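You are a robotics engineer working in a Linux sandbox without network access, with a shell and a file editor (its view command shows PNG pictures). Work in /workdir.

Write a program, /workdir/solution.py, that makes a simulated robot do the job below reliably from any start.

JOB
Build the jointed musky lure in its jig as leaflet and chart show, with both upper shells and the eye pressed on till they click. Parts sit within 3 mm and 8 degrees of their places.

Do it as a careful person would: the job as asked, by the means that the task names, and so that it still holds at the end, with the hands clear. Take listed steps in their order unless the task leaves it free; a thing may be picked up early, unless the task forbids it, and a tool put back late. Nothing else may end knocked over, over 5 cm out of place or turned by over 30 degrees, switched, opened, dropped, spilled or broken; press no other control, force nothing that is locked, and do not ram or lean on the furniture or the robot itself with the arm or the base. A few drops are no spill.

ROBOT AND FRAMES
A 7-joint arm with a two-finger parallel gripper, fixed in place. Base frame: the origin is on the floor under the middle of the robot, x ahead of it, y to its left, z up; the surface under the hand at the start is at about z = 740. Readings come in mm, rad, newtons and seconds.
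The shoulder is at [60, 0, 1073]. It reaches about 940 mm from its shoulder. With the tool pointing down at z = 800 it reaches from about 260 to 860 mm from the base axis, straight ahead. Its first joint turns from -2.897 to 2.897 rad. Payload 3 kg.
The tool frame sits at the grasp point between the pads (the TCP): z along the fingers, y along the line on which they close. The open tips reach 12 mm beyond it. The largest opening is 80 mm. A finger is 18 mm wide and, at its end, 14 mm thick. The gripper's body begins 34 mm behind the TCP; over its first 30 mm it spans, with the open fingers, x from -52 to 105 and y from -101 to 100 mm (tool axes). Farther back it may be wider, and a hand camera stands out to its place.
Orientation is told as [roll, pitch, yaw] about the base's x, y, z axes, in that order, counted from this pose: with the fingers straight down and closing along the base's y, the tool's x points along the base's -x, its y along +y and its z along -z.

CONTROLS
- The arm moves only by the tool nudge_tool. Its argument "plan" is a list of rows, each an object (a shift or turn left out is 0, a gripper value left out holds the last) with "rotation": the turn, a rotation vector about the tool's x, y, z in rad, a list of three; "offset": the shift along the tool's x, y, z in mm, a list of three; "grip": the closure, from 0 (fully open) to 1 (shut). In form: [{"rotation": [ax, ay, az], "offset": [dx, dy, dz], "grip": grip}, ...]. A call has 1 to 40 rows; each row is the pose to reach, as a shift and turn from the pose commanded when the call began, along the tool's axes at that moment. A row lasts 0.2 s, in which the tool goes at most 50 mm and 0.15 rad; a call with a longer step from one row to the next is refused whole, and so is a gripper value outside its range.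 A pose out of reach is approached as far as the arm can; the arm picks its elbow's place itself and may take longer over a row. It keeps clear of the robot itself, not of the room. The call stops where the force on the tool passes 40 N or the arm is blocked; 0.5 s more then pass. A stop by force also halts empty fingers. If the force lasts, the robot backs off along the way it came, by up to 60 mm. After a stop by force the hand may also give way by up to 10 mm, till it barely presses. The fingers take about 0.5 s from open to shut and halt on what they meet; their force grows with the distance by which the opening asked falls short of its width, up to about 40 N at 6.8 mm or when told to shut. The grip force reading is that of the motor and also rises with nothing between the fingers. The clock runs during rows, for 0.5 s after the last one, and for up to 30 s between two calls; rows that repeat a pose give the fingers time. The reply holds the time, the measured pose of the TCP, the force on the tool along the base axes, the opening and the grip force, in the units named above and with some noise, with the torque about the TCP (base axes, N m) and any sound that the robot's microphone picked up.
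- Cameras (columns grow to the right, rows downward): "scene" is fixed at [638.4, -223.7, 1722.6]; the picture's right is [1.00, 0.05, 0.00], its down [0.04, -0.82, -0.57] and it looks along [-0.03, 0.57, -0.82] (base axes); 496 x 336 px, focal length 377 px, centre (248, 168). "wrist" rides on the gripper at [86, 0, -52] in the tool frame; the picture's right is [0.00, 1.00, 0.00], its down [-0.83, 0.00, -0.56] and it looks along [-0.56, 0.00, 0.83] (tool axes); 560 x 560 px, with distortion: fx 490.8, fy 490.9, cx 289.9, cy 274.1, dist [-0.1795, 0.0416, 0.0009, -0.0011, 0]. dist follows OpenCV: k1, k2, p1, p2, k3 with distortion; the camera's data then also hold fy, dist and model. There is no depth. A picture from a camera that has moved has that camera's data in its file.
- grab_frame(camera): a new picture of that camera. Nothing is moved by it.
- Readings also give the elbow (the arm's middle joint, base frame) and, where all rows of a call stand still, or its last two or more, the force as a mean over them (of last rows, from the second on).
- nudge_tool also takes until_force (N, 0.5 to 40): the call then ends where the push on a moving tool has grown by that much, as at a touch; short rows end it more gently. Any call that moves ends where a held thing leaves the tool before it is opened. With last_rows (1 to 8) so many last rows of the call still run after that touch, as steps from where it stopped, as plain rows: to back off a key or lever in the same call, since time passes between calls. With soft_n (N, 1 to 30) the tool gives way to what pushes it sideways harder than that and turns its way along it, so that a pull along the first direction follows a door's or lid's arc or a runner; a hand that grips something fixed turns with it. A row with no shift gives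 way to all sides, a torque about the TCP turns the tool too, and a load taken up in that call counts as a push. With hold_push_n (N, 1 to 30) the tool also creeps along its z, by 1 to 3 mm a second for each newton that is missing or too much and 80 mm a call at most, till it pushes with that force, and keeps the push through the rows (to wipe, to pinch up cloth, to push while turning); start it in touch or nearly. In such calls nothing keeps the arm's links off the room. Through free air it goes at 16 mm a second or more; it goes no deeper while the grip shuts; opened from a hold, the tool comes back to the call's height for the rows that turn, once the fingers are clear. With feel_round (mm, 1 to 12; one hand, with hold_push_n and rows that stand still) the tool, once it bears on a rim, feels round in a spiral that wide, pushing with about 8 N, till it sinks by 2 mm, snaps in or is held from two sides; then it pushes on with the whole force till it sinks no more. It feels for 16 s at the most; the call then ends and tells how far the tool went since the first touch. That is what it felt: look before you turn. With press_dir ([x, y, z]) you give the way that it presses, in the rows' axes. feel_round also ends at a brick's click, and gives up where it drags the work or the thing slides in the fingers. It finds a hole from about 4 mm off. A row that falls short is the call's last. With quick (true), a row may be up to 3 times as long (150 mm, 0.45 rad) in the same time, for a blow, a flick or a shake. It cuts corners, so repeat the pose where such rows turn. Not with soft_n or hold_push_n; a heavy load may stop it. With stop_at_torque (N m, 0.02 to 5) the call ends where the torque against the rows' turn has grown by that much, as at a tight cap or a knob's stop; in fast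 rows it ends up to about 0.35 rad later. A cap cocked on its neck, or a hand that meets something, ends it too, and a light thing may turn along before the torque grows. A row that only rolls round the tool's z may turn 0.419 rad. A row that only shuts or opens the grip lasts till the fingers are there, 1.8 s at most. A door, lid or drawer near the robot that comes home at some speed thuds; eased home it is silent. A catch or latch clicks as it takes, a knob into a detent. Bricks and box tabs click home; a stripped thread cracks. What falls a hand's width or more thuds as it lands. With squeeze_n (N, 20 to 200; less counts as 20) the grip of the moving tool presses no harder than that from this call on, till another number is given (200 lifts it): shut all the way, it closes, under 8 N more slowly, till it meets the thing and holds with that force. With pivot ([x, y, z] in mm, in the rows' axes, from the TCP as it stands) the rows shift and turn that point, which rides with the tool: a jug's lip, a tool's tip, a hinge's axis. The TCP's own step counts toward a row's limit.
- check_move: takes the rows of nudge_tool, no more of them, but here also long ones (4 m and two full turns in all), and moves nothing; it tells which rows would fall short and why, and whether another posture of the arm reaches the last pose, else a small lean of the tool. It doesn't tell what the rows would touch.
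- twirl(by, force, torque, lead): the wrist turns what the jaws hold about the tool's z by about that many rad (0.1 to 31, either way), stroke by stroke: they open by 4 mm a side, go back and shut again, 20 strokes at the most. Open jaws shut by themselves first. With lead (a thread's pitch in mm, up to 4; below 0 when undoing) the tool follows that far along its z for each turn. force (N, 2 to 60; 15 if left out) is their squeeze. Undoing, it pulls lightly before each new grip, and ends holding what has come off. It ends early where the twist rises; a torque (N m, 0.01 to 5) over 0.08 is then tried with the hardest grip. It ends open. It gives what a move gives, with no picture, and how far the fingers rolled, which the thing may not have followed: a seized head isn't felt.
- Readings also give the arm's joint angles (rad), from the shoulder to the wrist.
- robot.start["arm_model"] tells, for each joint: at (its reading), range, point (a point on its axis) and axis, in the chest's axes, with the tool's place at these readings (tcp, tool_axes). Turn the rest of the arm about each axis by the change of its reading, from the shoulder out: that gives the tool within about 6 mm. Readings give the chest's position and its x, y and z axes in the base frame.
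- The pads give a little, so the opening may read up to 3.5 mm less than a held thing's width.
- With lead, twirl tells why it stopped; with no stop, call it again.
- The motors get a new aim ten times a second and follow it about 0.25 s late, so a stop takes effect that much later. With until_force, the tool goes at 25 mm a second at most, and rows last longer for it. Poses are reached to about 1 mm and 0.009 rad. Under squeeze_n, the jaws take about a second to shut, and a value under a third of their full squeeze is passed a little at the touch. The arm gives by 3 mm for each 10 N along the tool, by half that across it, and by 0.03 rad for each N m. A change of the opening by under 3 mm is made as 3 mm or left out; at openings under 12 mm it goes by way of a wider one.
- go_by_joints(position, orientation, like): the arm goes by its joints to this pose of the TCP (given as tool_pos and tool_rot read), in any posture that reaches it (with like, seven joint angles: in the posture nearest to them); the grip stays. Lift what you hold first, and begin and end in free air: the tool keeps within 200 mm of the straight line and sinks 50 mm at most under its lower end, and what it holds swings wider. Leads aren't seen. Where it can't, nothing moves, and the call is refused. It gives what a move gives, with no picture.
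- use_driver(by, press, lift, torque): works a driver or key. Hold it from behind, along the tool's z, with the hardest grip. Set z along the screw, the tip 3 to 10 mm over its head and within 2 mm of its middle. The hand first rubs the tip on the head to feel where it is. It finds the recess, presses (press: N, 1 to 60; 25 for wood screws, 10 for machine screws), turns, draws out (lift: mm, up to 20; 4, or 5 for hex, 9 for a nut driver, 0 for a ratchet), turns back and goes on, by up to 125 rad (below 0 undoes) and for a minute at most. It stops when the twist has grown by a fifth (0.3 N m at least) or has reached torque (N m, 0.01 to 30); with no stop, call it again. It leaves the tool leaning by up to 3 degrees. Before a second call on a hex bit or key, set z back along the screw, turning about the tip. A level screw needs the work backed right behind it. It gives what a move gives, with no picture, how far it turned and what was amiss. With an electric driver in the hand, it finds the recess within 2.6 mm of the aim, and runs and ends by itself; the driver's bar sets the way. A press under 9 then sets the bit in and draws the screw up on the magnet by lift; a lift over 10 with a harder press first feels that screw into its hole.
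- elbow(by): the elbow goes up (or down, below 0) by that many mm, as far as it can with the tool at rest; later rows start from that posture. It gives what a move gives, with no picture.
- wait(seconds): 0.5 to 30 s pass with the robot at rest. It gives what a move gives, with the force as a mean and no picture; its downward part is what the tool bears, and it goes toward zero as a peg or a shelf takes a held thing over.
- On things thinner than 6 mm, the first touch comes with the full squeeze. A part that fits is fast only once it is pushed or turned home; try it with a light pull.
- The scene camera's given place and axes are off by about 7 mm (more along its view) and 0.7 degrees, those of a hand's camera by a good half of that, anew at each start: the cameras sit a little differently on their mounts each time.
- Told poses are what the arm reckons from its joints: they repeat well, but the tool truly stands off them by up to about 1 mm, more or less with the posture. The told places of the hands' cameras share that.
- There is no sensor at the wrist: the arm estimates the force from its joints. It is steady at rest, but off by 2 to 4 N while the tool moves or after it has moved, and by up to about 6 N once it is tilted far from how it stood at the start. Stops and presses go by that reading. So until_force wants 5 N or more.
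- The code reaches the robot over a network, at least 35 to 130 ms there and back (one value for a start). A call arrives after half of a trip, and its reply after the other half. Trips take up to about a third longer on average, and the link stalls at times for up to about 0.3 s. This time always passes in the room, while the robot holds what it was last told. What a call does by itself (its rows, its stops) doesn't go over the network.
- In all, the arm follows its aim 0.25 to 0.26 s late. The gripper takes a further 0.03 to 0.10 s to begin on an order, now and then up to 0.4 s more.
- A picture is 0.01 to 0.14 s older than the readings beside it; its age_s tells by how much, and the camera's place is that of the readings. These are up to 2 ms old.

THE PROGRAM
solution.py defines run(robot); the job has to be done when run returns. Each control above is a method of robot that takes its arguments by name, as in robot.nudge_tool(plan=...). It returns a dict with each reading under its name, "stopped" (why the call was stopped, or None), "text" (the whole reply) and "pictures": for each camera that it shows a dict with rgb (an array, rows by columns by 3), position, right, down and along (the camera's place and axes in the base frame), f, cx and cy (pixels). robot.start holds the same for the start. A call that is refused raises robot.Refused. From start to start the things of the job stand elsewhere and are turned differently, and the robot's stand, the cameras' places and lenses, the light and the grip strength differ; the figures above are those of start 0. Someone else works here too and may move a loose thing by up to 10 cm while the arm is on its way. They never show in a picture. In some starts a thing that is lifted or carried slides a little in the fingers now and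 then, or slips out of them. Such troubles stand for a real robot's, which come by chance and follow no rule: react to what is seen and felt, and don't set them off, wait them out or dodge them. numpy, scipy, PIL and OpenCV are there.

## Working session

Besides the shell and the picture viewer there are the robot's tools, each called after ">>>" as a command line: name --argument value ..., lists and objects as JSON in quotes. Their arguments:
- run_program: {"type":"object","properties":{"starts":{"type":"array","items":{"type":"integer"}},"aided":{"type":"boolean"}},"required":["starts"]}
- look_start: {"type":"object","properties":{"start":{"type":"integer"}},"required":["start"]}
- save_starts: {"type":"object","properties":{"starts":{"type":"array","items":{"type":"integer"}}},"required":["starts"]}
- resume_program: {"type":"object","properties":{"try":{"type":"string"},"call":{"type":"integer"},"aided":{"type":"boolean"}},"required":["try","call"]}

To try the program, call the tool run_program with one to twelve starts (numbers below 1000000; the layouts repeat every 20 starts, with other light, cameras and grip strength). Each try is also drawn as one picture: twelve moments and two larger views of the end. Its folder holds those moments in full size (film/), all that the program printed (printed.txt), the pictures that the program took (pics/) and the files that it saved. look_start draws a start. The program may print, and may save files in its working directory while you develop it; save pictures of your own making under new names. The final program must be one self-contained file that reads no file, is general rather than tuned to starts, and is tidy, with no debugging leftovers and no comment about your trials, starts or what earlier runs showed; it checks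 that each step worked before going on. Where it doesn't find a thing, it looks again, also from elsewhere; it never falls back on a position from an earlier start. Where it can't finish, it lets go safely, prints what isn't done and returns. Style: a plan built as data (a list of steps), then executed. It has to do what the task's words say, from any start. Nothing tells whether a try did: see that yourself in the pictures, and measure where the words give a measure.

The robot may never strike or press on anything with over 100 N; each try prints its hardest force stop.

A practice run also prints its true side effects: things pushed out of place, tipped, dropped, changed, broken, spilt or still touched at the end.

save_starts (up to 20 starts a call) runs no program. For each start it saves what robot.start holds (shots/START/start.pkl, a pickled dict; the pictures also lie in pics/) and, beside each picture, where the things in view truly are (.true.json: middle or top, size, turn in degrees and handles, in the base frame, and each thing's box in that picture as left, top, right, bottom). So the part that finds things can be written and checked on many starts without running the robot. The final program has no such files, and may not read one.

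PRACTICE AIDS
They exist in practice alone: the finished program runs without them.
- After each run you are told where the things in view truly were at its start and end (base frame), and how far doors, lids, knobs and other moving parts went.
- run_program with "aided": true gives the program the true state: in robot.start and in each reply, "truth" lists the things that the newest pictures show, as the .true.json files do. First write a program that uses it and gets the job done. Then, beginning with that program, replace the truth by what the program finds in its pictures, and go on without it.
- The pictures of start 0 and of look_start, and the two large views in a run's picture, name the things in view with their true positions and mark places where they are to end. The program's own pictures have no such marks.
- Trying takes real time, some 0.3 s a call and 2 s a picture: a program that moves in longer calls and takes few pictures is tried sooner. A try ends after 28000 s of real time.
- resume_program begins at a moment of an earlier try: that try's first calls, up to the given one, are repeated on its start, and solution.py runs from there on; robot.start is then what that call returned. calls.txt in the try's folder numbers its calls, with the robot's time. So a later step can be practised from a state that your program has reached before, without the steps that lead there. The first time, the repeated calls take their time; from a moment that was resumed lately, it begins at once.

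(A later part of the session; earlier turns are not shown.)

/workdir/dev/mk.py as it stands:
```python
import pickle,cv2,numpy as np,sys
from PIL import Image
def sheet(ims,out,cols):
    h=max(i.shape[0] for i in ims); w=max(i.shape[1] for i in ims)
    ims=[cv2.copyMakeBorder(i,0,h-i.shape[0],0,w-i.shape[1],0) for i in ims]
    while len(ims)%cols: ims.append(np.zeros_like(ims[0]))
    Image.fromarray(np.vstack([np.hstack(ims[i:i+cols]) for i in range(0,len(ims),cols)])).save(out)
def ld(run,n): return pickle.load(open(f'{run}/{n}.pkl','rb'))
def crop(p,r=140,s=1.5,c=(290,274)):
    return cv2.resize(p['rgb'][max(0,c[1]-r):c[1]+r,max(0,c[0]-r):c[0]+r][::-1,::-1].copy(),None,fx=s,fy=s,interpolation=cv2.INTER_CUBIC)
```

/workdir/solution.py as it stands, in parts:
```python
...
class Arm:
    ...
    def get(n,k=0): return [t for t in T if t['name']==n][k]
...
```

View /workdir/dev/a.png

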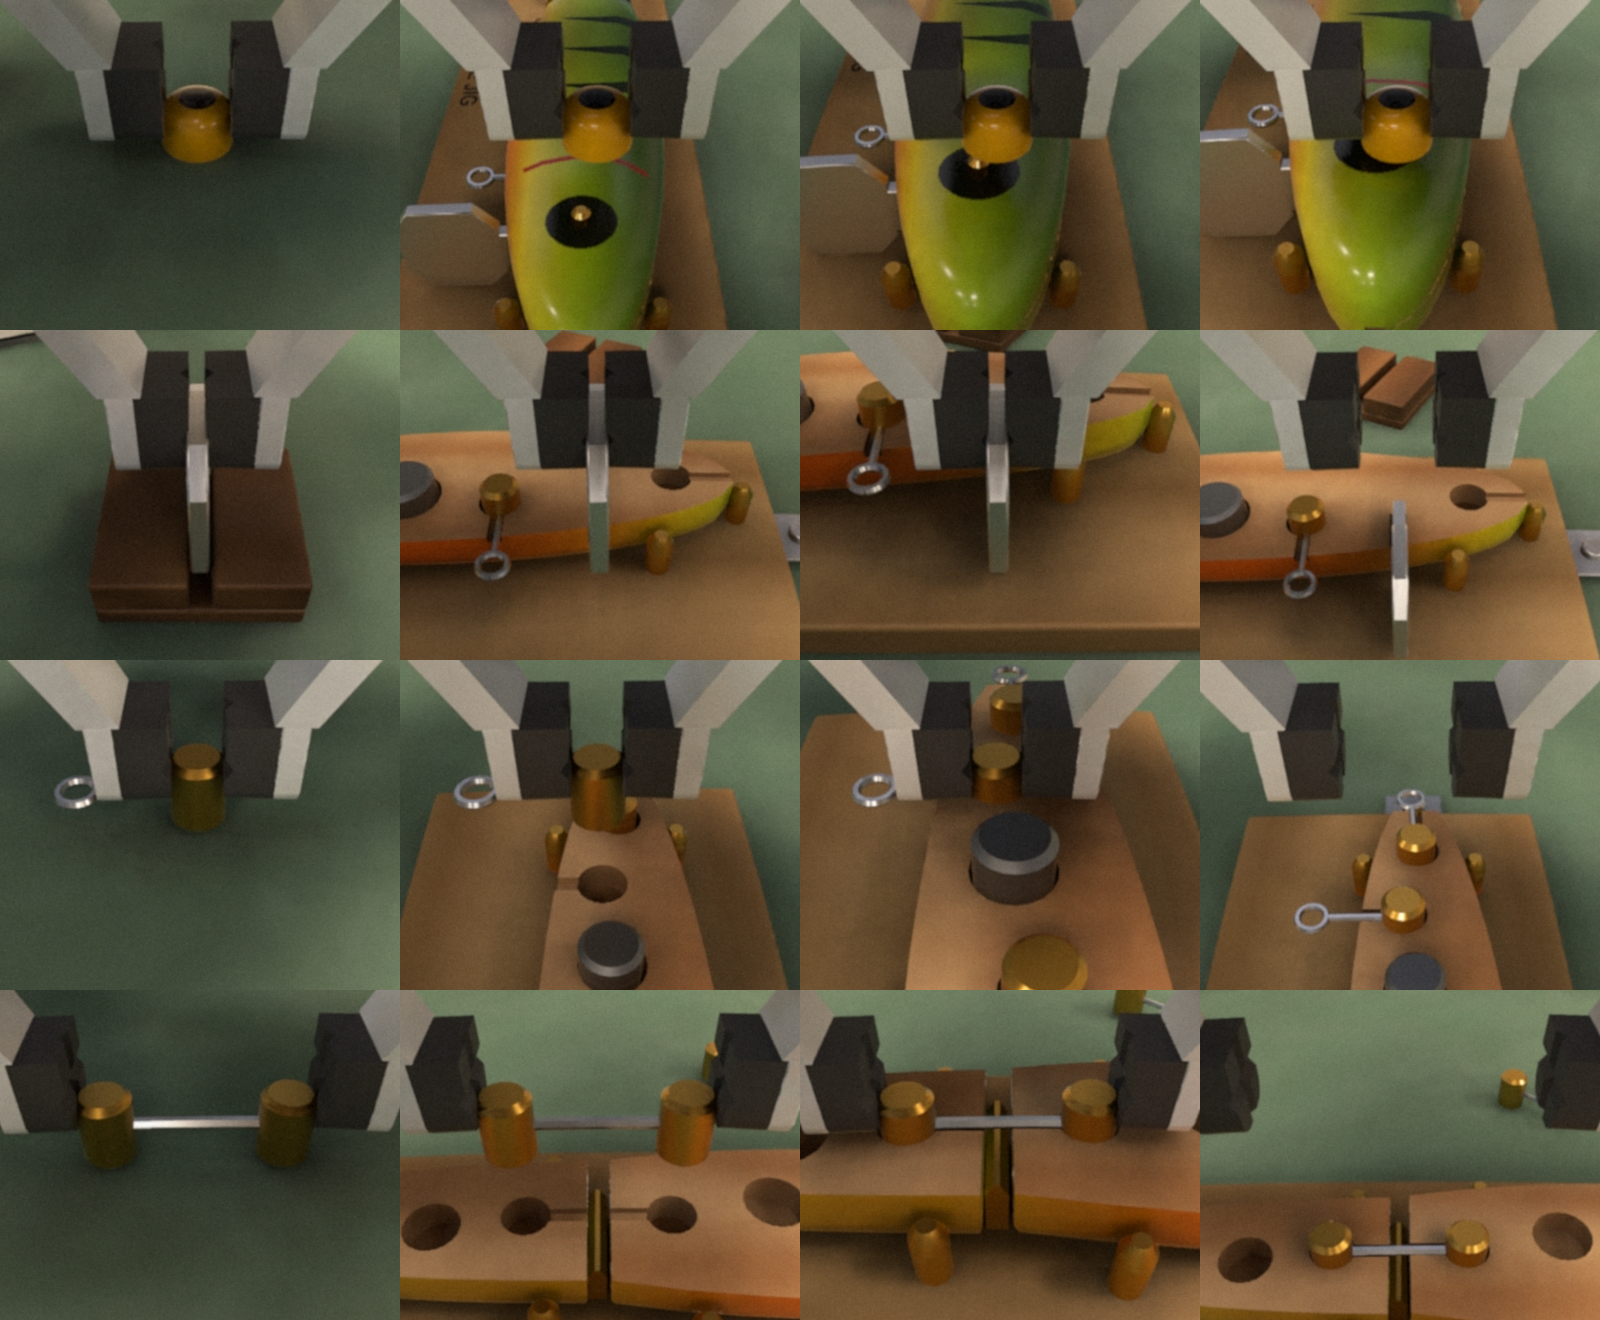

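```bash
cd /workdir
cat > build.sh <<'EOF'
#!/bin/sh
# ./build.sh [extra files appended for development]
cat src/[0-9]*.py > dev/sol.py
cat dev/sol.py "$@" > solution.py
EOF
chmod +x build.sh
cat > src/0_base.py <<'EOF'
"""Builds the jointed musky lure in its jig.

The hand camera surveys the table and is calibrated on the jig. Every part is
then found by fitting its outline to the pictures, picked, checked in the hand,
set in under force control and checked in its place. Lengths are in mm, angles
in rad; a pose is a 4 x 4 matrix, and a part's origin lies in its underside.
"""
from dataclasses import dataclass, field

import cv2
import numpy as np
from scipy.optimize import least_squares
from scipy.spatial import cKDTree
from scipy.spatial.transform import Rotation

TABLE = 740.0
SHOULDER = np.array([60.0, 0.0, 1073.0])
PI = np.pi
inv = np.linalg.inv
norm = np.linalg.norm


# ---------------------------------------------------------------- poses

def pose(position=(0, 0, 0), turn=(0, 0, 0)):
    T = np.eye(4)
    T[:3, :3] = Rotation.from_rotvec(turn).as_matrix()
    T[:3, 3] = position
    return T


def level(x=0.0, y=0.0, z=0.0, yaw=0.0):
    return pose((x, y, z), (0, 0, yaw))


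def apply(T, points):
    return np.asarray(points, float) @ T[:3, :3].T + T[:3, 3]


def raised(T, height):
    return level(z=height) @ T


def yaw_of(T):
    return np.arctan2(T[1, 0], T[0, 0])


def wrap(angle, around=0.0):
    return (angle - around + PI) % (2 * PI) + around - PI


def apart(A, B):
    """The level distance between two poses."""
    return norm(A[:2, 3] - B[:2, 3])


def bearing(point):
    return np.arctan2(point[1] - SHOULDER[1], point[0] - SHOULDER[0])


def polar(azimuth, radius, z):
    return np.array([SHOULDER[0] + radius * np.cos(azimuth), SHOULDER[1] + radius * np.sin(azimuth), z])


EOF
cat > src/1_shapes.py <<'EOF'
# ---------------------------------------------------------------- shapes

@dataclass
class Shape:
    """Convex bodies, whose silhouettes show as edges, and lines that show from above."""
    bodies: list
    lines: list = field(default_factory=list)

    def __add__(self, other):
        return Shape(self.bodies + other.bodies, self.lines + other.lines)

    def at(self, T):
        return Shape([apply(T, b) for b in self.bodies], [apply(T, l) for l in self.lines])


def circle(radius, z, x=0.0, y=0.0, corners=24):
    a = np.linspace(0, 2 * PI, corners + 1)
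    return np.c_[x + radius * np.cos(a), y + radius * np.sin(a), np.full(len(a), z)]


def rectangle(x0, x1, y0, y1, z):
    return np.array([[x0, y0, z], [x1, y0, z], [x1, y1, z], [x0, y1, z], [x0, y0, z]], float)


def box(x0, x1, y0, y1, z0, z1):
    return np.vstack([rectangle(x0, x1, y0, y1, z0), rectangle(x0, x1, y0, y1, z1)])


def turned(profile):
    """A round body from (radius, height) pairs."""
    return np.vstack([circle(r, z) for r, z in profile])


def cylinder(radius, sunk=0.0):
    """A chamfered dowel, 16 high, of which the lowest `sunk` mm are hidden."""
    foot = [(radius, sunk)] if sunk else [(radius - 1.2, 0), (radius, 1.2)]
    return Shape([turned(foot + [(radius, 14.8), (radius - 1.2, 16)])], [circle(radius - 1.2, 16)])


def wire(x0, x1):
    return Shape([], [np.array([[x0, y, 8.0], [x1, y, 8.0]]) for y in (-0.9, 0.9)])


def hanger(sunk=0.0):
    return cylinder(6, sunk) + HANGER_WIRE


def link(sunk=0.0):
    return cylinder(6, sunk).at(level(-19)) + cylinder(6, sunk).at(level(19)) + wire(-12, 12)


def shell_rim(outline, z, scale=1.0, inset=0.0):
    x, w = np.array(outline, float)
    x = x * (1 - inset / x[-1])
    side = np.c_[x, w * scale, np.full(len(x), z)]
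    return np.vstack([side, side[::-1] * [1, -1, 1], side[:1]])


def shell_body(outline):
    """An upper shell: seam at z = 0, back at z = 18."""
    return np.vstack([shell_rim(outline, *ring) for ring in SHELL_PROFILE])


def lower_shell(outline, pockets):
    body = shell_body(outline) * [1, 1, -1] + [0, 0, SEAM]
    rims = [circle(r, SEAM, x, y) for x, y, r in pockets]
    return Shape([body], [shell_rim(outline, SEAM)] + rims)


def lip():
    def plate(corners):
        return np.array([[x, y, z] for x in (-2, 2) for y, z in corners], float)
    blade = [(-24, 7), (-24, 29), (-17, 36), (3, 36), (10, 29), (10, 7), (3, 0), (-17, 0)]
    tang = [(10, 10), (10, 26), (24, 26), (24, 10)]
    return Shape([plate(blade), plate(tang)], [rectangle(-2, 2, -17, 3, 36), rectangle(-2, 2, 12, 24, 26)])


def jig():
    peg = turned([(3.9, 0), (3.9, 11.2), (2.4, 14)])
    pegs = [(153, 0), (-153, 0)] + [(x, s * y) for x, y in JIG_PEGS for s in (1, -1)]
    board = Shape([box(-168, 168, -66, 46, -JIG_HEIGHT, 0)], [rectangle(-168, 168, -66, 46, 0)])
    return board + Shape([peg + [x, y, 0] for x, y in pegs])


SEAM = 18.0
POCKET_DEPTH = 9.0
JIG_HEIGHT = 12.0
JIG_PEGS = [(-129.6, 17.9), (-48.4, 25.2), (-8.6, 28.9), (123.6, 22.7)]
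SHELL_PROFILE = [(0, 1, 0), (6, 1, 0), (11, 0.975, 0.2), (15, 0.83, 1.8), (17, 0.64, 2.5), (18, 0.35, 3.5)]
HEAD = [[-90, -70, -50, -30, -10, 10, 30, 50, 65, 76, 84, 88, 90],
        [20.7, 23.6, 25.5, 26.6, 27, 26.4, 24.7, 21.6, 17.9, 13.8, 9.3, 5.1, 1.6]]
TAIL = [[-55, -40, -20, 0, 20, 40, 55], [7.3, 12, 15.7, 18.05, 19.5, 20.2, 20.4]]
HEAD_POCKETS = [(-74, 0, 6.5), (-45, 5, 9), (-14, -7, 10.5), (16, -11, 6.5), (70, 0, 6.5)]
TAIL_POCKETS = [(-36, 0, 6.5), (-11, -5, 6.5), (14, -3, 8), (39, 0, 6.5)]
EYE_SEAT = (56.5, 4.0, 17.0)
HANGER_WIRE = wire(7, 21.5) + Shape([], [circle(r, 8, 26.5) for r in (3.4, 5.0)])

SHAPES = {
    'jig': jig(),
    'lower tail shell': lower_shell(TAIL, TAIL_POCKETS),
    'lower head shell': lower_shell(HEAD, HEAD_POCKETS),
    'upper tail shell': Shape([shell_body(TAIL)]),
    'upper head shell': Shape([shell_body(HEAD)], [circle(8.6, EYE_SEAT[2], *EYE_SEAT[:2])]),
    'joint link': link(),
    'wire hanger': hanger(),
    'barrel': cylinder(6),
    'rattle chamber': cylinder(8.5),
    'small slug': cylinder(7.5),
    'large slug': cylinder(10),
    'glass eye': Shape([turned([(7, 0), (7.5, 0.6), (7.5, 7.5), (6.6, 9.8), (4.6, 11)])], [circle(3.5, 11)]),
    'diving lip': lip(),
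    'block': Shape([box(-24, 24, -24, 24, 0, 14)], [rectangle(-24, -3, -24, 24, 14), rectangle(3, 24, -24, 24, 14)]),
}


EOF
cat > src/2_fit.py <<'EOF'
# ---------------------------------------------------------------- pictures and outline fitting

EDGE_CHANNELS = np.array([[1.0, 0.0, 0.15], [-1.0, -0.7, 0.25], [0.0, 0.7, 0.1]], np.float32)


def finger_bodies(opening):
    """Both fingers, as convex bodies in the tool frame."""
    y = opening / 2
    pad = box(-9.5, 9.5, y - 0.5, y + 14.5, -6, 12.5)
    shank = np.vstack([rectangle(-10, 10, y + 6, y + 15, -3), rectangle(-12, 12, y + 6, y + 48, -36)])
    return [body * [1, side, 1] for body in (pad, shank) for side in (1, -1)]


class View:
    """A picture of the hand camera. `mount` is the camera's true pose in the tool frame."""

    def __init__(self, picture, tool, mount, opening):
        self.tool, self.mount, self.opening = tool, mount, opening
        self.focal = np.array([picture['f'], picture.get('fy', picture['f'])])
        self.centre = np.array([picture['cx'], picture['cy']])
        self.dist = np.array(picture.get('dist', np.zeros(5)), float)
        self.image = cv2.GaussianBlur(picture['rgb'].astype(np.float32), (0, 0), 0.8)
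        self.size = np.array(self.image.shape[1::-1])
        self._slopes = {}

    @property
    def camera(self):
        return self.tool @ self.mount

    def pixels(self, points):
        """Projects points that are given in the camera's frame."""
        depth = np.maximum(points[..., 2], 5)
        x, y = points[..., 0] / depth, points[..., 1] / depth
        r = np.minimum(x * x + y * y, 1.5)
        k1, k2, p1, p2 = self.dist[:4]
        gain = 1 + r * (k1 + r * k2)
        return np.stack([x * gain + 2 * p1 * x * y + p2 * (r + 2 * x * x),
                         y * gain + p1 * (r + 2 * y * y) + 2 * p2 * x * y], -1) * self.focal + self.centre

    def project(self, points):
        return self.pixels(apply(inv(self.camera), points))

    def cover(self, bodies=(), margin=3):
        """A mask of the picture without its border, the fingers and the given bodies."""
        mask = np.zeros(self.size[::-1], np.uint8)
        for body in [apply(self.tool, f) for f in finger_bodies(self.opening)] + list(bodies):
            local = apply(inv(self.camera), body)
            if local[:, 2].min() > 5:
                rim = np.vstack(self.along(local, silhouette(local), 25)[:1] + (local,))
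                cv2.fillConvexPoly(mask, cv2.convexHull(self.pixels(rim).round().astype(np.int32)), 1)
        mask[[0, -1]] = mask[:, [0, -1]] = 1
        return 1 - cv2.dilate(mask, np.ones((2 * margin + 1,) * 2, np.uint8))

    def along(self, local, order, gap):
        """Evenly spaced points on a chain of vertices, with the chain's direction."""
        chain = local[order]
        flat = chain[:, :2] / np.maximum(chain[:, 2:], 5) * self.focal
        run = np.r_[0, np.cumsum(norm(np.diff(flat, axis=0), axis=1) + 1e-6)]
        count = int(np.clip(run[-1] / gap, 1, 600))
        at = (np.arange(count) + 0.5) * run[-1] / count
        i = np.searchsorted(run, at) - 1
        step = chain[i + 1] - chain[i]
        return chain[i] + step * ((at - run[i]) / (run[i + 1] - run[i]))[:, None], step

    def outline(self, shape, to_camera, mask, gap):
        """Points and tangents (in the shape's frame) on those edges of a shape that show."""
        chains = []
        for body in shape.bodies:
            local = apply(to_camera, body)
            if local[:, 2].max() > 30:
                chains.append(self.along(local, silhouette(local), gap))
        chains += [self.along(apply(to_camera, line), np.arange(len(line)), gap) for line in shape.lines]
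        if not chains:
            return np.zeros((0, 3)), np.zeros((0, 3))
        points, tangents = (np.vstack(c) for c in zip(*chains))
        seen = (points[:, 2] > 30) & (lookup(mask, self.pixels(points), cv2.INTER_NEAREST) > 0)
        tangents = tangents[seen] / (norm(tangents[seen], axis=1, keepdims=True) + 1e-9)
        return apply(inv(to_camera), points[seen]), tangents @ to_camera[:3, :3]

    def normals(self, points, tangents):
        at = self.pixels(points)
        along = self.pixels(points + 0.1 * tangents) - at
        return at, along[..., ::-1] * [1, -1] / (norm(along, axis=-1, keepdims=True) + 1e-9)

    def contrast(self, at, normal, blur=0.0):
        """How strong an edge crosses the normals at these pixels, whatever the brightness there."""
        if blur not in self._slopes:
            image = cv2.GaussianBlur(self.image, (0, 0), blur) if blur else self.image
            light = cv2.GaussianBlur(self.image.mean(2), (0, 0), 8)[..., None] + 25
            gain = np.hypot(1.2, blur) / 8 / light
            self._slopes[blur] = [cv2.Sobel(image @ EDGE_CHANNELS, -1, *d) * gain for d in ((1, 0), (0, 1))]
        dx, dy = (lookup(s, at) for s in self._slopes[blur])
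        return norm(dx * normal[..., :1] + dy * normal[..., 1:], axis=-1)


def lookup(image, at, mode=cv2.INTER_LINEAR):
    """Samples an image at an array of pixels; zero outside."""
    flat = np.clip(at, -9, 9999).reshape(-1, 2).astype(np.float32)
    count = len(flat)
    grid = np.vstack([flat, np.zeros((512 - count % 512, 2), np.float32)]).reshape(-1, 512, 2)
    values = cv2.remap(image, grid, None, mode).reshape((-1,) + image.shape[2:])
    return values[:count].reshape(at.shape[:-1] + image.shape[2:])


def silhouette(local):
    flat = 1000 * local[:, :2] / np.maximum(local[:, 2:], 5)
    order = cv2.convexHull(flat.astype(np.float32), returnPoints=False).ravel()
    return np.r_[order, order[0]]


def clear_edge(contrast):
    """From 0 for grain to 1 for a plain edge."""
    return contrast ** 2 / (contrast ** 2 + EDGE ** 2)


EDGE = 0.02


def best_of(view, shape, poses, mask, blur=0.0):
    """Scores poses of a shape, which lie near the first, by the edges under its outline."""
    to_camera = inv(view.camera) @ np.asarray(poses)
    points, tangents = view.outline(shape, to_camera[0], mask, 4 + 2 * blur)
    if len(points) < 4:
        return np.zeros(len(poses))
    turn = to_camera[:, :3, :3].transpose(0, 2, 1)
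    at, normal = view.normals(points @ turn + to_camera[:, None, :3, 3], tangents @ turn)
    return (clear_edge(view.contrast(at, normal, blur)) * lookup(mask, at, cv2.INTER_NEAREST)).mean(1)


def fit(views, masks, shape, to_camera, spread, radii=(4, 2.5, 1.5), gap=3.5):
    """Fits parameters, which start at 0 with the given spread, so that the outline meets edges.

    to_camera(x, view) gives the shape's pose in that camera's frame. Returns the
    parameters, the share of the outline that lies on edges, and the number of points.
    """
    spread = np.asarray(spread, float)
    x = np.zeros(len(spread))
    for radius in radii:
        reach = np.arange(-radius - 0.5, radius + 0.6, 0.5)
        matches = []
        for view, mask in zip(views, masks):
            T = to_camera(x, view)
            points, tangents = view.outline(shape, T, mask, gap)
            at, normal = view.normals(apply(T, points), tangents @ T[:3, :3].T)
            side = normal[:, None, ::-1] * [1, -1]
            line = at[:, None] + normal[:, None] * reach[:, None]
            profile = sum(view.contrast(line + k * side, normal[:, None]) for k in (-1, 1)) / 2
            before, here, after = profile[:, :-2], profile[:, 1:-1], profile[:, 2:]
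            merit = clear_edge(here) * ((here >= before) & (here > after)) * np.exp(-(reach[1:-1] / radius) ** 2)
            k = np.arange(len(at)), merit.argmax(1)
            shift = reach[1:-1][k[1]] + 0.25 * (before[k] - after[k]) / np.minimum(before[k] - 2 * here[k] + after[k], -1e-9)
            weight = clear_edge(here[k]) * (merit[k] > 0)
            matches.append((view, points, at + normal * np.clip(shift, -radius, radius)[:, None], normal, weight))

        def misses(x):
            return [((v.pixels(apply(to_camera(x, v), p)) - q) * n).sum(1) for v, p, q, n, _ in matches]

        weight = np.concatenate([m[4] for m in matches])
        scale = max(0.5, radius / 3)
        for _ in range(3):
            miss = np.concatenate(misses(x))
            slope = np.array([np.concatenate(misses(x + d)) - miss for d in np.diag(spread / 100)]).T * 100
            w = weight / (scale ** 2 + miss ** 2) / CORRELATED
            x = x - spread * np.linalg.solve(slope.T * w @ slope + np.eye(len(x)), slope.T @ (w * miss) + x / spread)
    miss = np.concatenate(misses(x))
    return x, float(np.mean(weight / (1 + miss ** 4))) if len(miss) else 0.0, len(miss)


CORRELATED = 4.0


EOF
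cat > dev/off.py <<'EOF'
"""offline helpers"""
import sys,pickle,json,glob,os,time; sys.path.insert(0,'/workdir/dev')
os.system('cd /workdir; cat src/[0-9]*.py > dev/sol.py')
from sol import *
from mk import sheet, ld
np.set_printoptions(suppress=True,precision=2,linewidth=200)
def told(p):
    A=np.array([p['right'],p['down'],p['along']],float).T
    u,_,vt=np.linalg.svd(A); T=np.eye(4); T[:3,:3]=u@vt; T[:3,3]=p['position']; return T
M0=np.eye(4); M0[:3,:3]=np.array([[0,1,0],[-.827,0,-.5622],[-.5622,0,.827]]).T; M0[:3,3]=[86.6,0,-52.3]
x15=pickle.load(open('/workdir/dev/cal15.pkl','rb')); C15=pose(x15[6:9],x15[9:12])
def mkview(p,corr=np.eye(4),w=None):
    return View(p,told(p)@inv(M0),M0@corr,p.get('w',80) if w is None else w)
def draw(v,items,s=2,pad=25,mask=None,crop=True,gap=3):
    im=cv2.resize(np.clip(v.image*1.25,0,255).astype(np.uint8),None,fx=s,fy=s,interpolation=cv2.INTER_CUBIC); al=[]
    mask=v.cover() if mask is None else mask
    for sh,T in items:
        P,_=v.outline(sh,inv(v.camera)@T,mask,gap); px=v.project(apply(T,P)); al.append(px)
        for p in ((px+.5)*s-.5).round().astype(int): cv2.circle(im,tuple(map(int,p)),0 if s<3 else 1,(0,255,255),-1)
    al=np.vstack(al) if al else []
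    if crop and len(al):
        lo=(np.clip(al.min(0)-pad,0,559)*s).astype(int); hi=(np.clip(al.max(0)+pad,0,559)*s).astype(int); im=im[lo[1]:hi[1],lo[0]:hi[0]]
    return im[::-1,::-1].copy()
NAME={'small ballast slug':'small slug','large ballast slug':'large slug','slotted block':'block'}
def tpose(t):
    n=NAME.get(t['name'],t['name']); T=level(*t['centre'][:2],t['foot_top_z'][0],np.radians(t['yaw']))
    if n=='wire hanger': T=T@level(-12.3)
    return n,T
EOF
cat > dev/t1.py <<'EOF'
from off import *
r='runs/009_start15'
names=['lower tail shell','lower head shell','joint link','rattle chamber','small slug','large slug']+['wire hanger']*4+['diving lip','upper tail shell','upper head shell','glass eye']
ims=[]
for i,n in enumerate(names):
    if i==9: continue
    out=[]
    for k in ('look','open','shut'):
        p=ld(r,f's{i}_{k}'); v=mkview(p,C15)
        c=[tpose(t)[1] for t in p['truth'] if tpose(t)[0]==n]
        T=min(c,key=lambda T:apart(T,v.tool)) if c else T
        t0=time.time()
        x,q,m=fit([v],[v.cover()],SHAPES[n],lambda x,v:inv(v.camera)@T@level(x[0],x[1],0,x[2]),[3,3,.05],radii=(7,4,2.5,1.5))
        F=T@level(x[0],x[1],0,x[2]); d=(inv(v.tool)[:3,:3]@(F[:3,3]-T[:3,3]))[:2]
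        out.append(f'{d} {np.degrees(x[2]):5.1f} q{q:.2f} n{m} {time.time()-t0:.2f}s')
        if k!='open' and i in(2,4,6,10,13,12): 
            im=draw(v,[(SHAPES[n],F)],3); f=min(1,380/max(im.shape)); ims.append(cv2.resize(im,None,fx=f,fy=f,interpolation=cv2.INTER_AREA))
    print(f'{n:17}',' | '.join(out))
sheet(ims,'dev/a.png',4)
EOF
rm -f dev/a.png; python dev/t1.py
```

```text
lower tail shell  [0.78 1.14]  -0.3 q0.62 n663 0.07s | [0.78 0.96]  -0.2 q0.59 n708 0.05s | [0.28 0.62]   0.3 q0.63 n547 0.03s
lower head shell  [1.17 0.98]   0.3 q0.72 n810 0.04s | [1.07 0.84]   0.3 q0.55 n644 0.03s | [0.08 0.51]  -0.1 q0.44 n556 0.03s
joint link        [1.   0.98]   0.3 q0.49 n192 0.03s | [0.88 0.67]   0.4 q0.66 n287 0.03s | [1.58 0.68]   0.3 q0.66 n216 0.03s
rattle chamber    [ 0.38 -1.11]   0.1 q0.82 n100 0.03s | [ 0.11 -1.06]  -0.3 q0.89 n146 0.03s | [ 0.86 -0.73]   0.3 q0.90 n79 0.02s
small slug        [ 0.67 -1.05]  -0.5 q0.67 n90 0.02s | [ 0.7  -1.07]  -0.6 q0.72 n131 0.02s | [ 0.75 -0.89]   0.1 q0.70 n67 0.02s
large slug        [ 0.69 -0.72]  -0.2 q0.62 n118 0.03s | [ 0.16 -0.33]   1.0 q0.70 n166 0.02s | [ 0.48 -0.67]   0.4 q0.72 n96 0.02s
wire hanger       [1.01 0.36]   0.4 q0.46 n150 0.02s | [0.41 0.5 ]   0.2 q0.42 n214 0.02s | [0.45 0.43]   0.1 q0.39 n157 0.03s
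wire hanger       [ 0.96 -1.  ]  -0.7 q0.48 n145 0.02s | [ 0.91 -0.78]  -0.4 q0.81 n133 0.03s | [ 0.8  -1.05]   0.5 q0.65 n103 0.02s
wire hanger       [0.71 0.4 ]   0.6 q0.59 n145 0.03s | [0.57 0.67]  -0.6 q0.75 n126 0.02s | [0.06 0.17]   0.2 q0.68 n106 0.03s
diving lip        [ 0.86 -1.1 ]  -0.3 q0.73 n185 0.02s | [ 0.47 -0.63]  -0.2 q0.59 n256 0.03s | [-0.08 -0.83]   0.3 q0.34 n60 0.02s
upper tail shell  [ 2.18 -1.12]  -0.1 q0.59 n256 0.02s | [-0.14 -0.22]  -0.5 q0.36 n280 0.03s | [-0.02  0.05]  -0.6 q0.30 n211 0.03s
upper head shell  [2.76 0.02]  -0.2 q0.51 n394 0.03s | [ 0.29 -0.12]   0.2 q0.31 n482 0.03s | [0.51 0.15]  -0.4 q0.38 n420 0.03s
glass eye         [ 1.2  -0.49]   0.3 q0.95 n68 0.02s | [ 1.38 -0.4 ]  -0.3 q0.93 n100 0.02s | [ 1.14 -1.25]  -0.2 q0.88 n57 0.02s
```

View /workdir/dev/a.png

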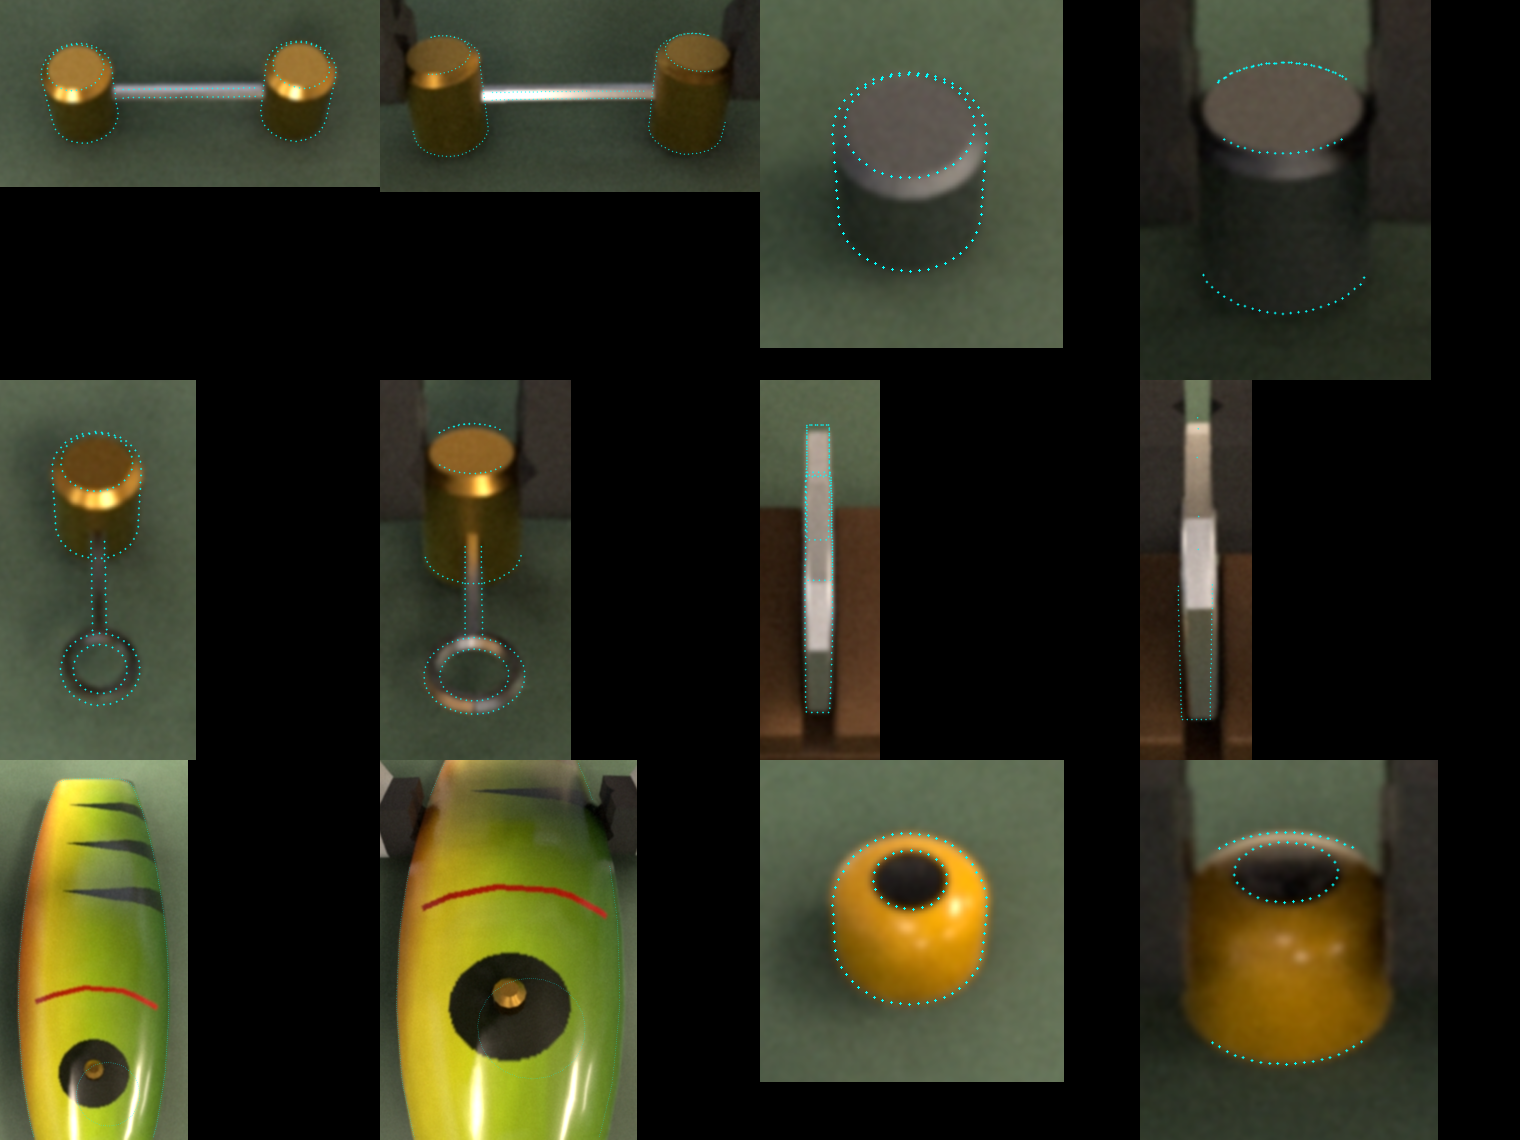

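```bash
cd /workdir; cat > dev/t2.py <<'EOF'
from off import *
import fitlib as FL
from scipy.optimize import minimize
def views(r,names): return [mkview(ld(r,n),C15) for n in names]
def place(vs,sh,T,z=True):
    out=[]
    for v in vs:
        m=v.cover(); x,q,n=fit([v],[m],sh,lambda x,v:inv(v.camera)@T@level(x[0],x[1],x[3],x[2]),[3,3,.05,.5],radii=(7,4,2.5,1.5))
        out.append((v,m,T@level(x[0],x[1],x[3],x[2])))
    return out
def strength(L,sh):
    s=[]
    for v,m,T in L:
        C=inv(v.camera)@T; P,t=v.outline(sh,C,m,2); at,n=v.normals(apply(C,P),t@C[:3,:3].T); s.append(np.sqrt(v.contrast(at,n)).mean() if len(P) else 0)
    return np.mean(s)
def tune(vs,T,make,p0,step,ref=None):
    p=np.array(p0,float)
    for it in range(3):
        L=place(vs,(ref or make)(p),T)
        r=minimize(lambda d:-strength(L,make(p+d*step)),np.zeros(len(p)),method='Nelder-Mead',options=dict(initial_simplex=np.vstack([np.zeros(len(p)),np.eye(len(p))]),maxfev=160,xatol=.05,fatol=1e-5))
        p=p+r.x*step
    print(p,round(-r.fun,3),np.mean([T[:3,3] for _,_,T in L],0),np.std([T[:3,3] for _,_,T in L],0)); return p,L
r4='runs/004_start15'; r9='runs/009_start15'
def cyl(p):
    r,cr,cz,br=p
    a=np.linspace(0,1,1)
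    return Shape([turned([(r-br,0),(r,br),(r,16-cz),(r-cr,16)])],[circle(r-cr,16),circle(r,16-cz)])
for n,i,T,rr in [('small_ballast_slug',4,level(710,352,740),7.5),('large_ballast_slug',5,level(512,233,740),10),('rattle_chamber',3,level(486,313,740),8.5),('wire_hanger',8,level(224,519,740,np.radians(-67))@level(-12.3),6)]:
    vs=views(r4,[f'{n}{k}' for k in range(1,4)])+views(r9,[f's{i}_look',f's{i}_open'])
    print(n,end=' '); tune(vs,T,cyl,[rr,1.3,1.6,1.2],.3)
vs=views('runs/005_start15',[f'uh{k}' for k in range(11)])+views(r9,['s12_look','s12_open'])
T=level(592,118,740,np.radians(-135))
ims=[]
for x0 in (50,52,54):
  p,L=tune(vs,T,lambda p:Shape([],[circle(p[3],p[2],p[0],p[1])]),[x0,0,18,8.5],np.array([1,1,1,.3]),ref=lambda p:Shape([shell_body(HEAD)]))
sheet([draw(v,[(Shape([shell_body(HEAD)],[circle(p[3],p[2],p[0],p[1])]),T)],2)[:700,:520] for v,m,T in L[::2][:6]],'dev/a.png',3)
EOF
rm -f dev/a.png; time python dev/t2.py
```

```text
small_ballast_slug [7.54  1.36  1.554 1.28 ] 0.213 [709.849 350.863 739.846] [0.219 0.127 0.124]
large_ballast_slug [10.025  1.354  1.671  1.224] 0.217 [511.585 232.333 740.116] [0.113 0.326 0.208]
rattle_chamber [8.598 1.213 1.46  1.247] 0.424 [486.312 311.936 739.843] [0.267 0.214 0.243]
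wire_hanger [5.955 1.303 1.703 1.301] 0.314 [219.671 529.783 739.932] [0.304 0.222 0.118]
[51.971  0.124 18.253  9.519] 0.408 [591.131 117.349 739.918] [0.483 0.54  0.535]
[51.966  0.123 18.252  9.517] 0.408 [591.131 117.349 739.918] [0.483 0.54  0.535]
[51.966  0.122 18.262  9.525] 0.408 [591.131 117.349 739.918] [0.483 0.54  0.535]
real	0m8.993s
user	0m8.607s
sys	0m0.333s
```

```bash
cd /workdir; python - <<'EOF'
import re
s=open('src/1_shapes.py').read()
s=s.replace("""    foot = [(radius, sunk)] if sunk else [(radius - 1.2, 0), (radius, 1.2)]
    return Shape([turned(foot + [(radius, 14.8), (radius - 1.2, 16)])], [circle(radius - 1.2, 16)])""","""    foot = [(radius, sunk)] if sunk else [(radius - 1.3, 0), (radius, 1.3)]
    top = [(radius, 14.4), (radius - 1.3, 16)]
    return Shape([turned(foot + top)], [circle(*ring) for ring in top])""")
s=s.replace("EYE_SEAT = (56.5, 4.0, 17.0)","EYE_SEAT = (52.0, 0.0, 18.2)").replace("circle(8.6, EYE_SEAT[2]","circle(9.5, EYE_SEAT[2]")
open('src/1_shapes.py','w').write(s)
EOF
cat > dev/t3.py <<'EOF'
from off import *
r9='runs/009_start15'
ims=[]
sh=SHAPES['upper tail shell']; T=level(776,183,740,np.radians(35))
for r,n in [(r9,'s11_look'),(r9,'s11_open'),(r9,'s11_shut')]+[('runs/005_start15',f'ut{k}') for k in range(11)]:
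    v=mkview(ld(r,n),C15)
    x,q,m=fit([v],[v.cover()],sh,lambda x,v:inv(v.camera)@T@level(x[0],x[1],0,x[2]),[3,3,.05],radii=(7,4,2.5,1.5))
    print(n,x[:2],np.degrees(x[2]).round(1),round(q,2))
    if n in('s11_look','s11_shut','ut1','ut3','ut6','ut8'):
        im=draw(v,[(sh,T@level(x[0],x[1],0,x[2]))],3,gap=5); f=min(1,520/max(im.shape)); ims.append(cv2.resize(im,None,fx=f,fy=f,interpolation=cv2.INTER_AREA))
sheet(ims,'dev/a.png',3)
EOF
rm -f dev/a.png; python dev/t3.py
```

```text
s11_look [-2.18 -1.12] -0.1 0.59
s11_open [ 0.14 -0.22] -0.5 0.36
s11_shut [0.02 0.05] -0.6 0.3
ut0 [-1.29 -0.9 ] -0.0 0.86
ut1 [-0.79 -0.34] 0.0 0.78
ut2 [-1.53 -0.29] -0.1 0.72
ut3 [-1.55 -0.62] -0.0 0.73
ut4 [-1.94 -1.03] -0.1 0.74
ut5 [-1.2  -1.07] 0.1 0.73
ut6 [-1.03 -1.46] 0.0 0.74
ut7 [-0.73 -0.76] -0.0 0.78
ut8 [-2.63 -0.07] -0.0 0.85
ut9 [-0.75 -1.2 ] 0.1 0.63
ut10 [-2.12 -1.11] -0.1 0.77
```

View /workdir/dev/a.png

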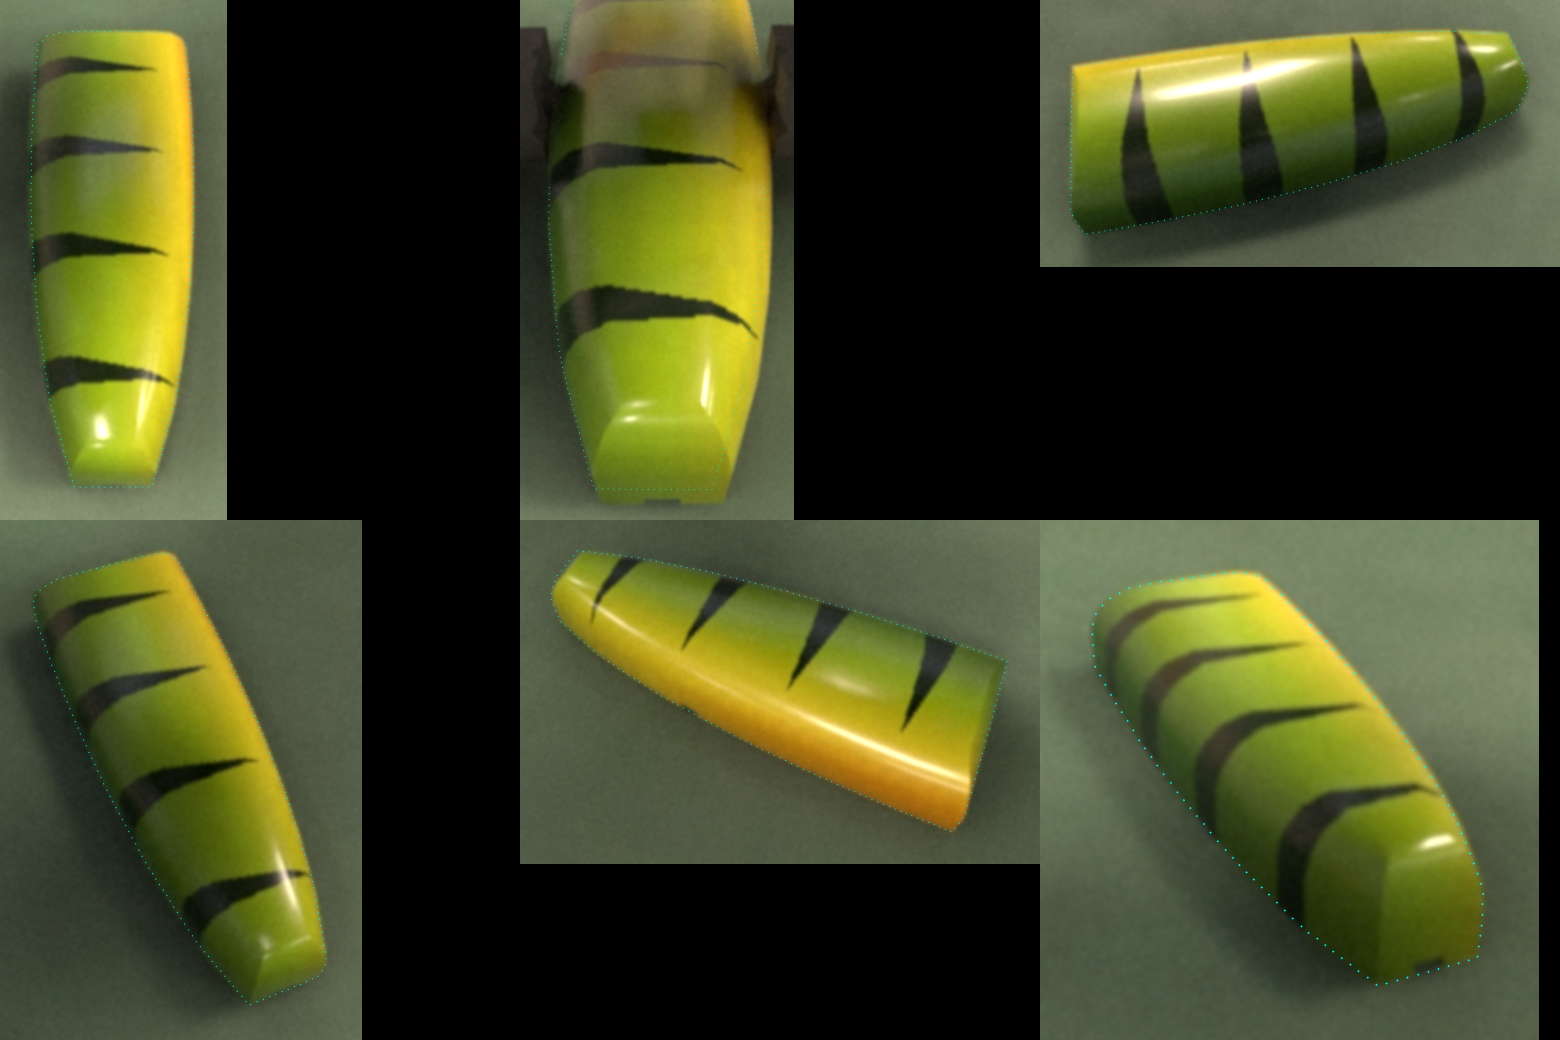

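```bash
cd /workdir; cat > src/3_find.py <<'EOF'
# ---------------------------------------------------------------- finding things on the table

def chroma(image):
    log = np.log(image + 6)
    return np.stack([log[..., 0] - log[..., 1], log[..., 2] - log[..., 1]], -1)


def table_chroma(views):
    """The commonest colour in the pictures, which is the table's."""
    values = np.vstack([chroma(v.image[::4, ::4])[v.cover()[::4, ::4] > 0] for v in views])
    middle = np.median(values, 0)
    for _ in range(5):
        middle = values[norm(values - middle, axis=1) < 0.12].mean(0)
    return middle


class Chart:
    """The pictures laid flat, at the height of the parts' middles, and sorted by colour."""

    def __init__(self, views, table_colour, cell=1.5):
        self.cell = cell
        corners = np.vstack([self.footprint(v) for v in views])
        self.low = corners.min(0)
        columns, rows = np.ceil((corners.max(0) - self.low) / cell).astype(int)
        self.grid = np.stack(np.meshgrid(np.arange(columns), np.arange(rows)), -1) * cell + self.low
        total, weight = np.zeros((rows, columns, 3)), np.zeros((rows, columns))
        for view in views:
            local = apply(inv(view.camera), np.dstack([self.grid, np.full(weight.shape, TABLE + 8)]))
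            at = view.pixels(local)
            inside = np.minimum(cv2.distanceTransform(view.cover(margin=12), cv2.DIST_L2, 3), 30)
            w = lookup(inside, at) ** 2 * (local[..., 2] > 30) * (300 / norm(local, axis=-1)) ** 10
            total += lookup(view.image, at) * w[..., None]
            weight += w
        self.seen = weight > 0
        self.image = (total / np.maximum(weight, 1e-30)[..., None]).astype(np.float32)
        red, blue = np.moveaxis(chroma(cv2.GaussianBlur(self.image, (0, 0), 0.7)) - table_colour, -1, 0)
        self.red, self.blue = red, blue
        self.warm = self.seen & ((red > 0.24) | (blue < -0.25))
        self.gray = self.seen & ~self.warm & (red + blue > 0.18)
        self.table = self.seen & ~self.warm & ~self.gray

    @staticmethod
    def footprint(view):
        rays = np.array([[x, y, 1] for x in (-0.72, 0, 0.72) for y in (-0.72, 0.72)]) @ view.camera[:3, :3].T
        eye = view.camera[:3, 3]
        spots = eye[:2] + rays[:, :2] * (eye[2] - TABLE) / np.maximum(-rays[:, 2:], 0.05)
        return np.clip(spots, SHOULDER[:2] - 1100, SHOULDER[:2] + 1100)

    def cells(self, points):
        return (np.asarray(points)[..., :2] - self.low) / self.cell

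    def blobs(self, mask, least, most=np.inf, close=0):
        """The connected patches of a mask whose area lies within the limits, as index arrays."""
        mask = mask.astype(np.uint8)
        if close:
            mask = cv2.morphologyEx(mask, cv2.MORPH_CLOSE, np.ones((close, close), np.uint8))
        count, labels, stats, _ = cv2.connectedComponentsWithStats(mask)
        for i in range(1, count):
            left, top, width, height, area = stats[i]
            if least <= area * self.cell ** 2 <= most:
                rows, columns = np.nonzero(labels[top:top + height, left:left + width] == i)
                yield rows + top, columns + left
EOF
cat > dev/t4.py <<'EOF'
from off import *
ims=[]
for s in map(int,sys.argv[1:]):
    vs=[mkview(ld(f'runs/006_start{s}',f'scan{k}')) for k in range(7)]
    t0=time.time(); c=Chart(vs,table_chroma(vs)); print(s,table_chroma(vs),c.image.shape,time.time()-t0)
    im=np.clip(c.image,0,255).astype(np.uint8); m=im.copy()//2; m[c.warm]=(255,120,0); m[c.gray]=(0,120,255)
    a=c.cells([50,-150]).astype(int).clip(0); b=c.cells([1100,1000]).astype(int)
    ims+=[x[a[1]:b[1],a[0]:b[0]][::-1] for x in (im,m)]
sheet(ims,'dev/a.png',2)
EOF
rm -f dev/a.png; python dev/t4.py 2 8
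```

```text
2 [-0.14 -0.19] (1200, 1176, 3) 1.266521692276001
8 [-0.11 -0.3 ] (1198, 1176, 3) 1.0982563495635986
```

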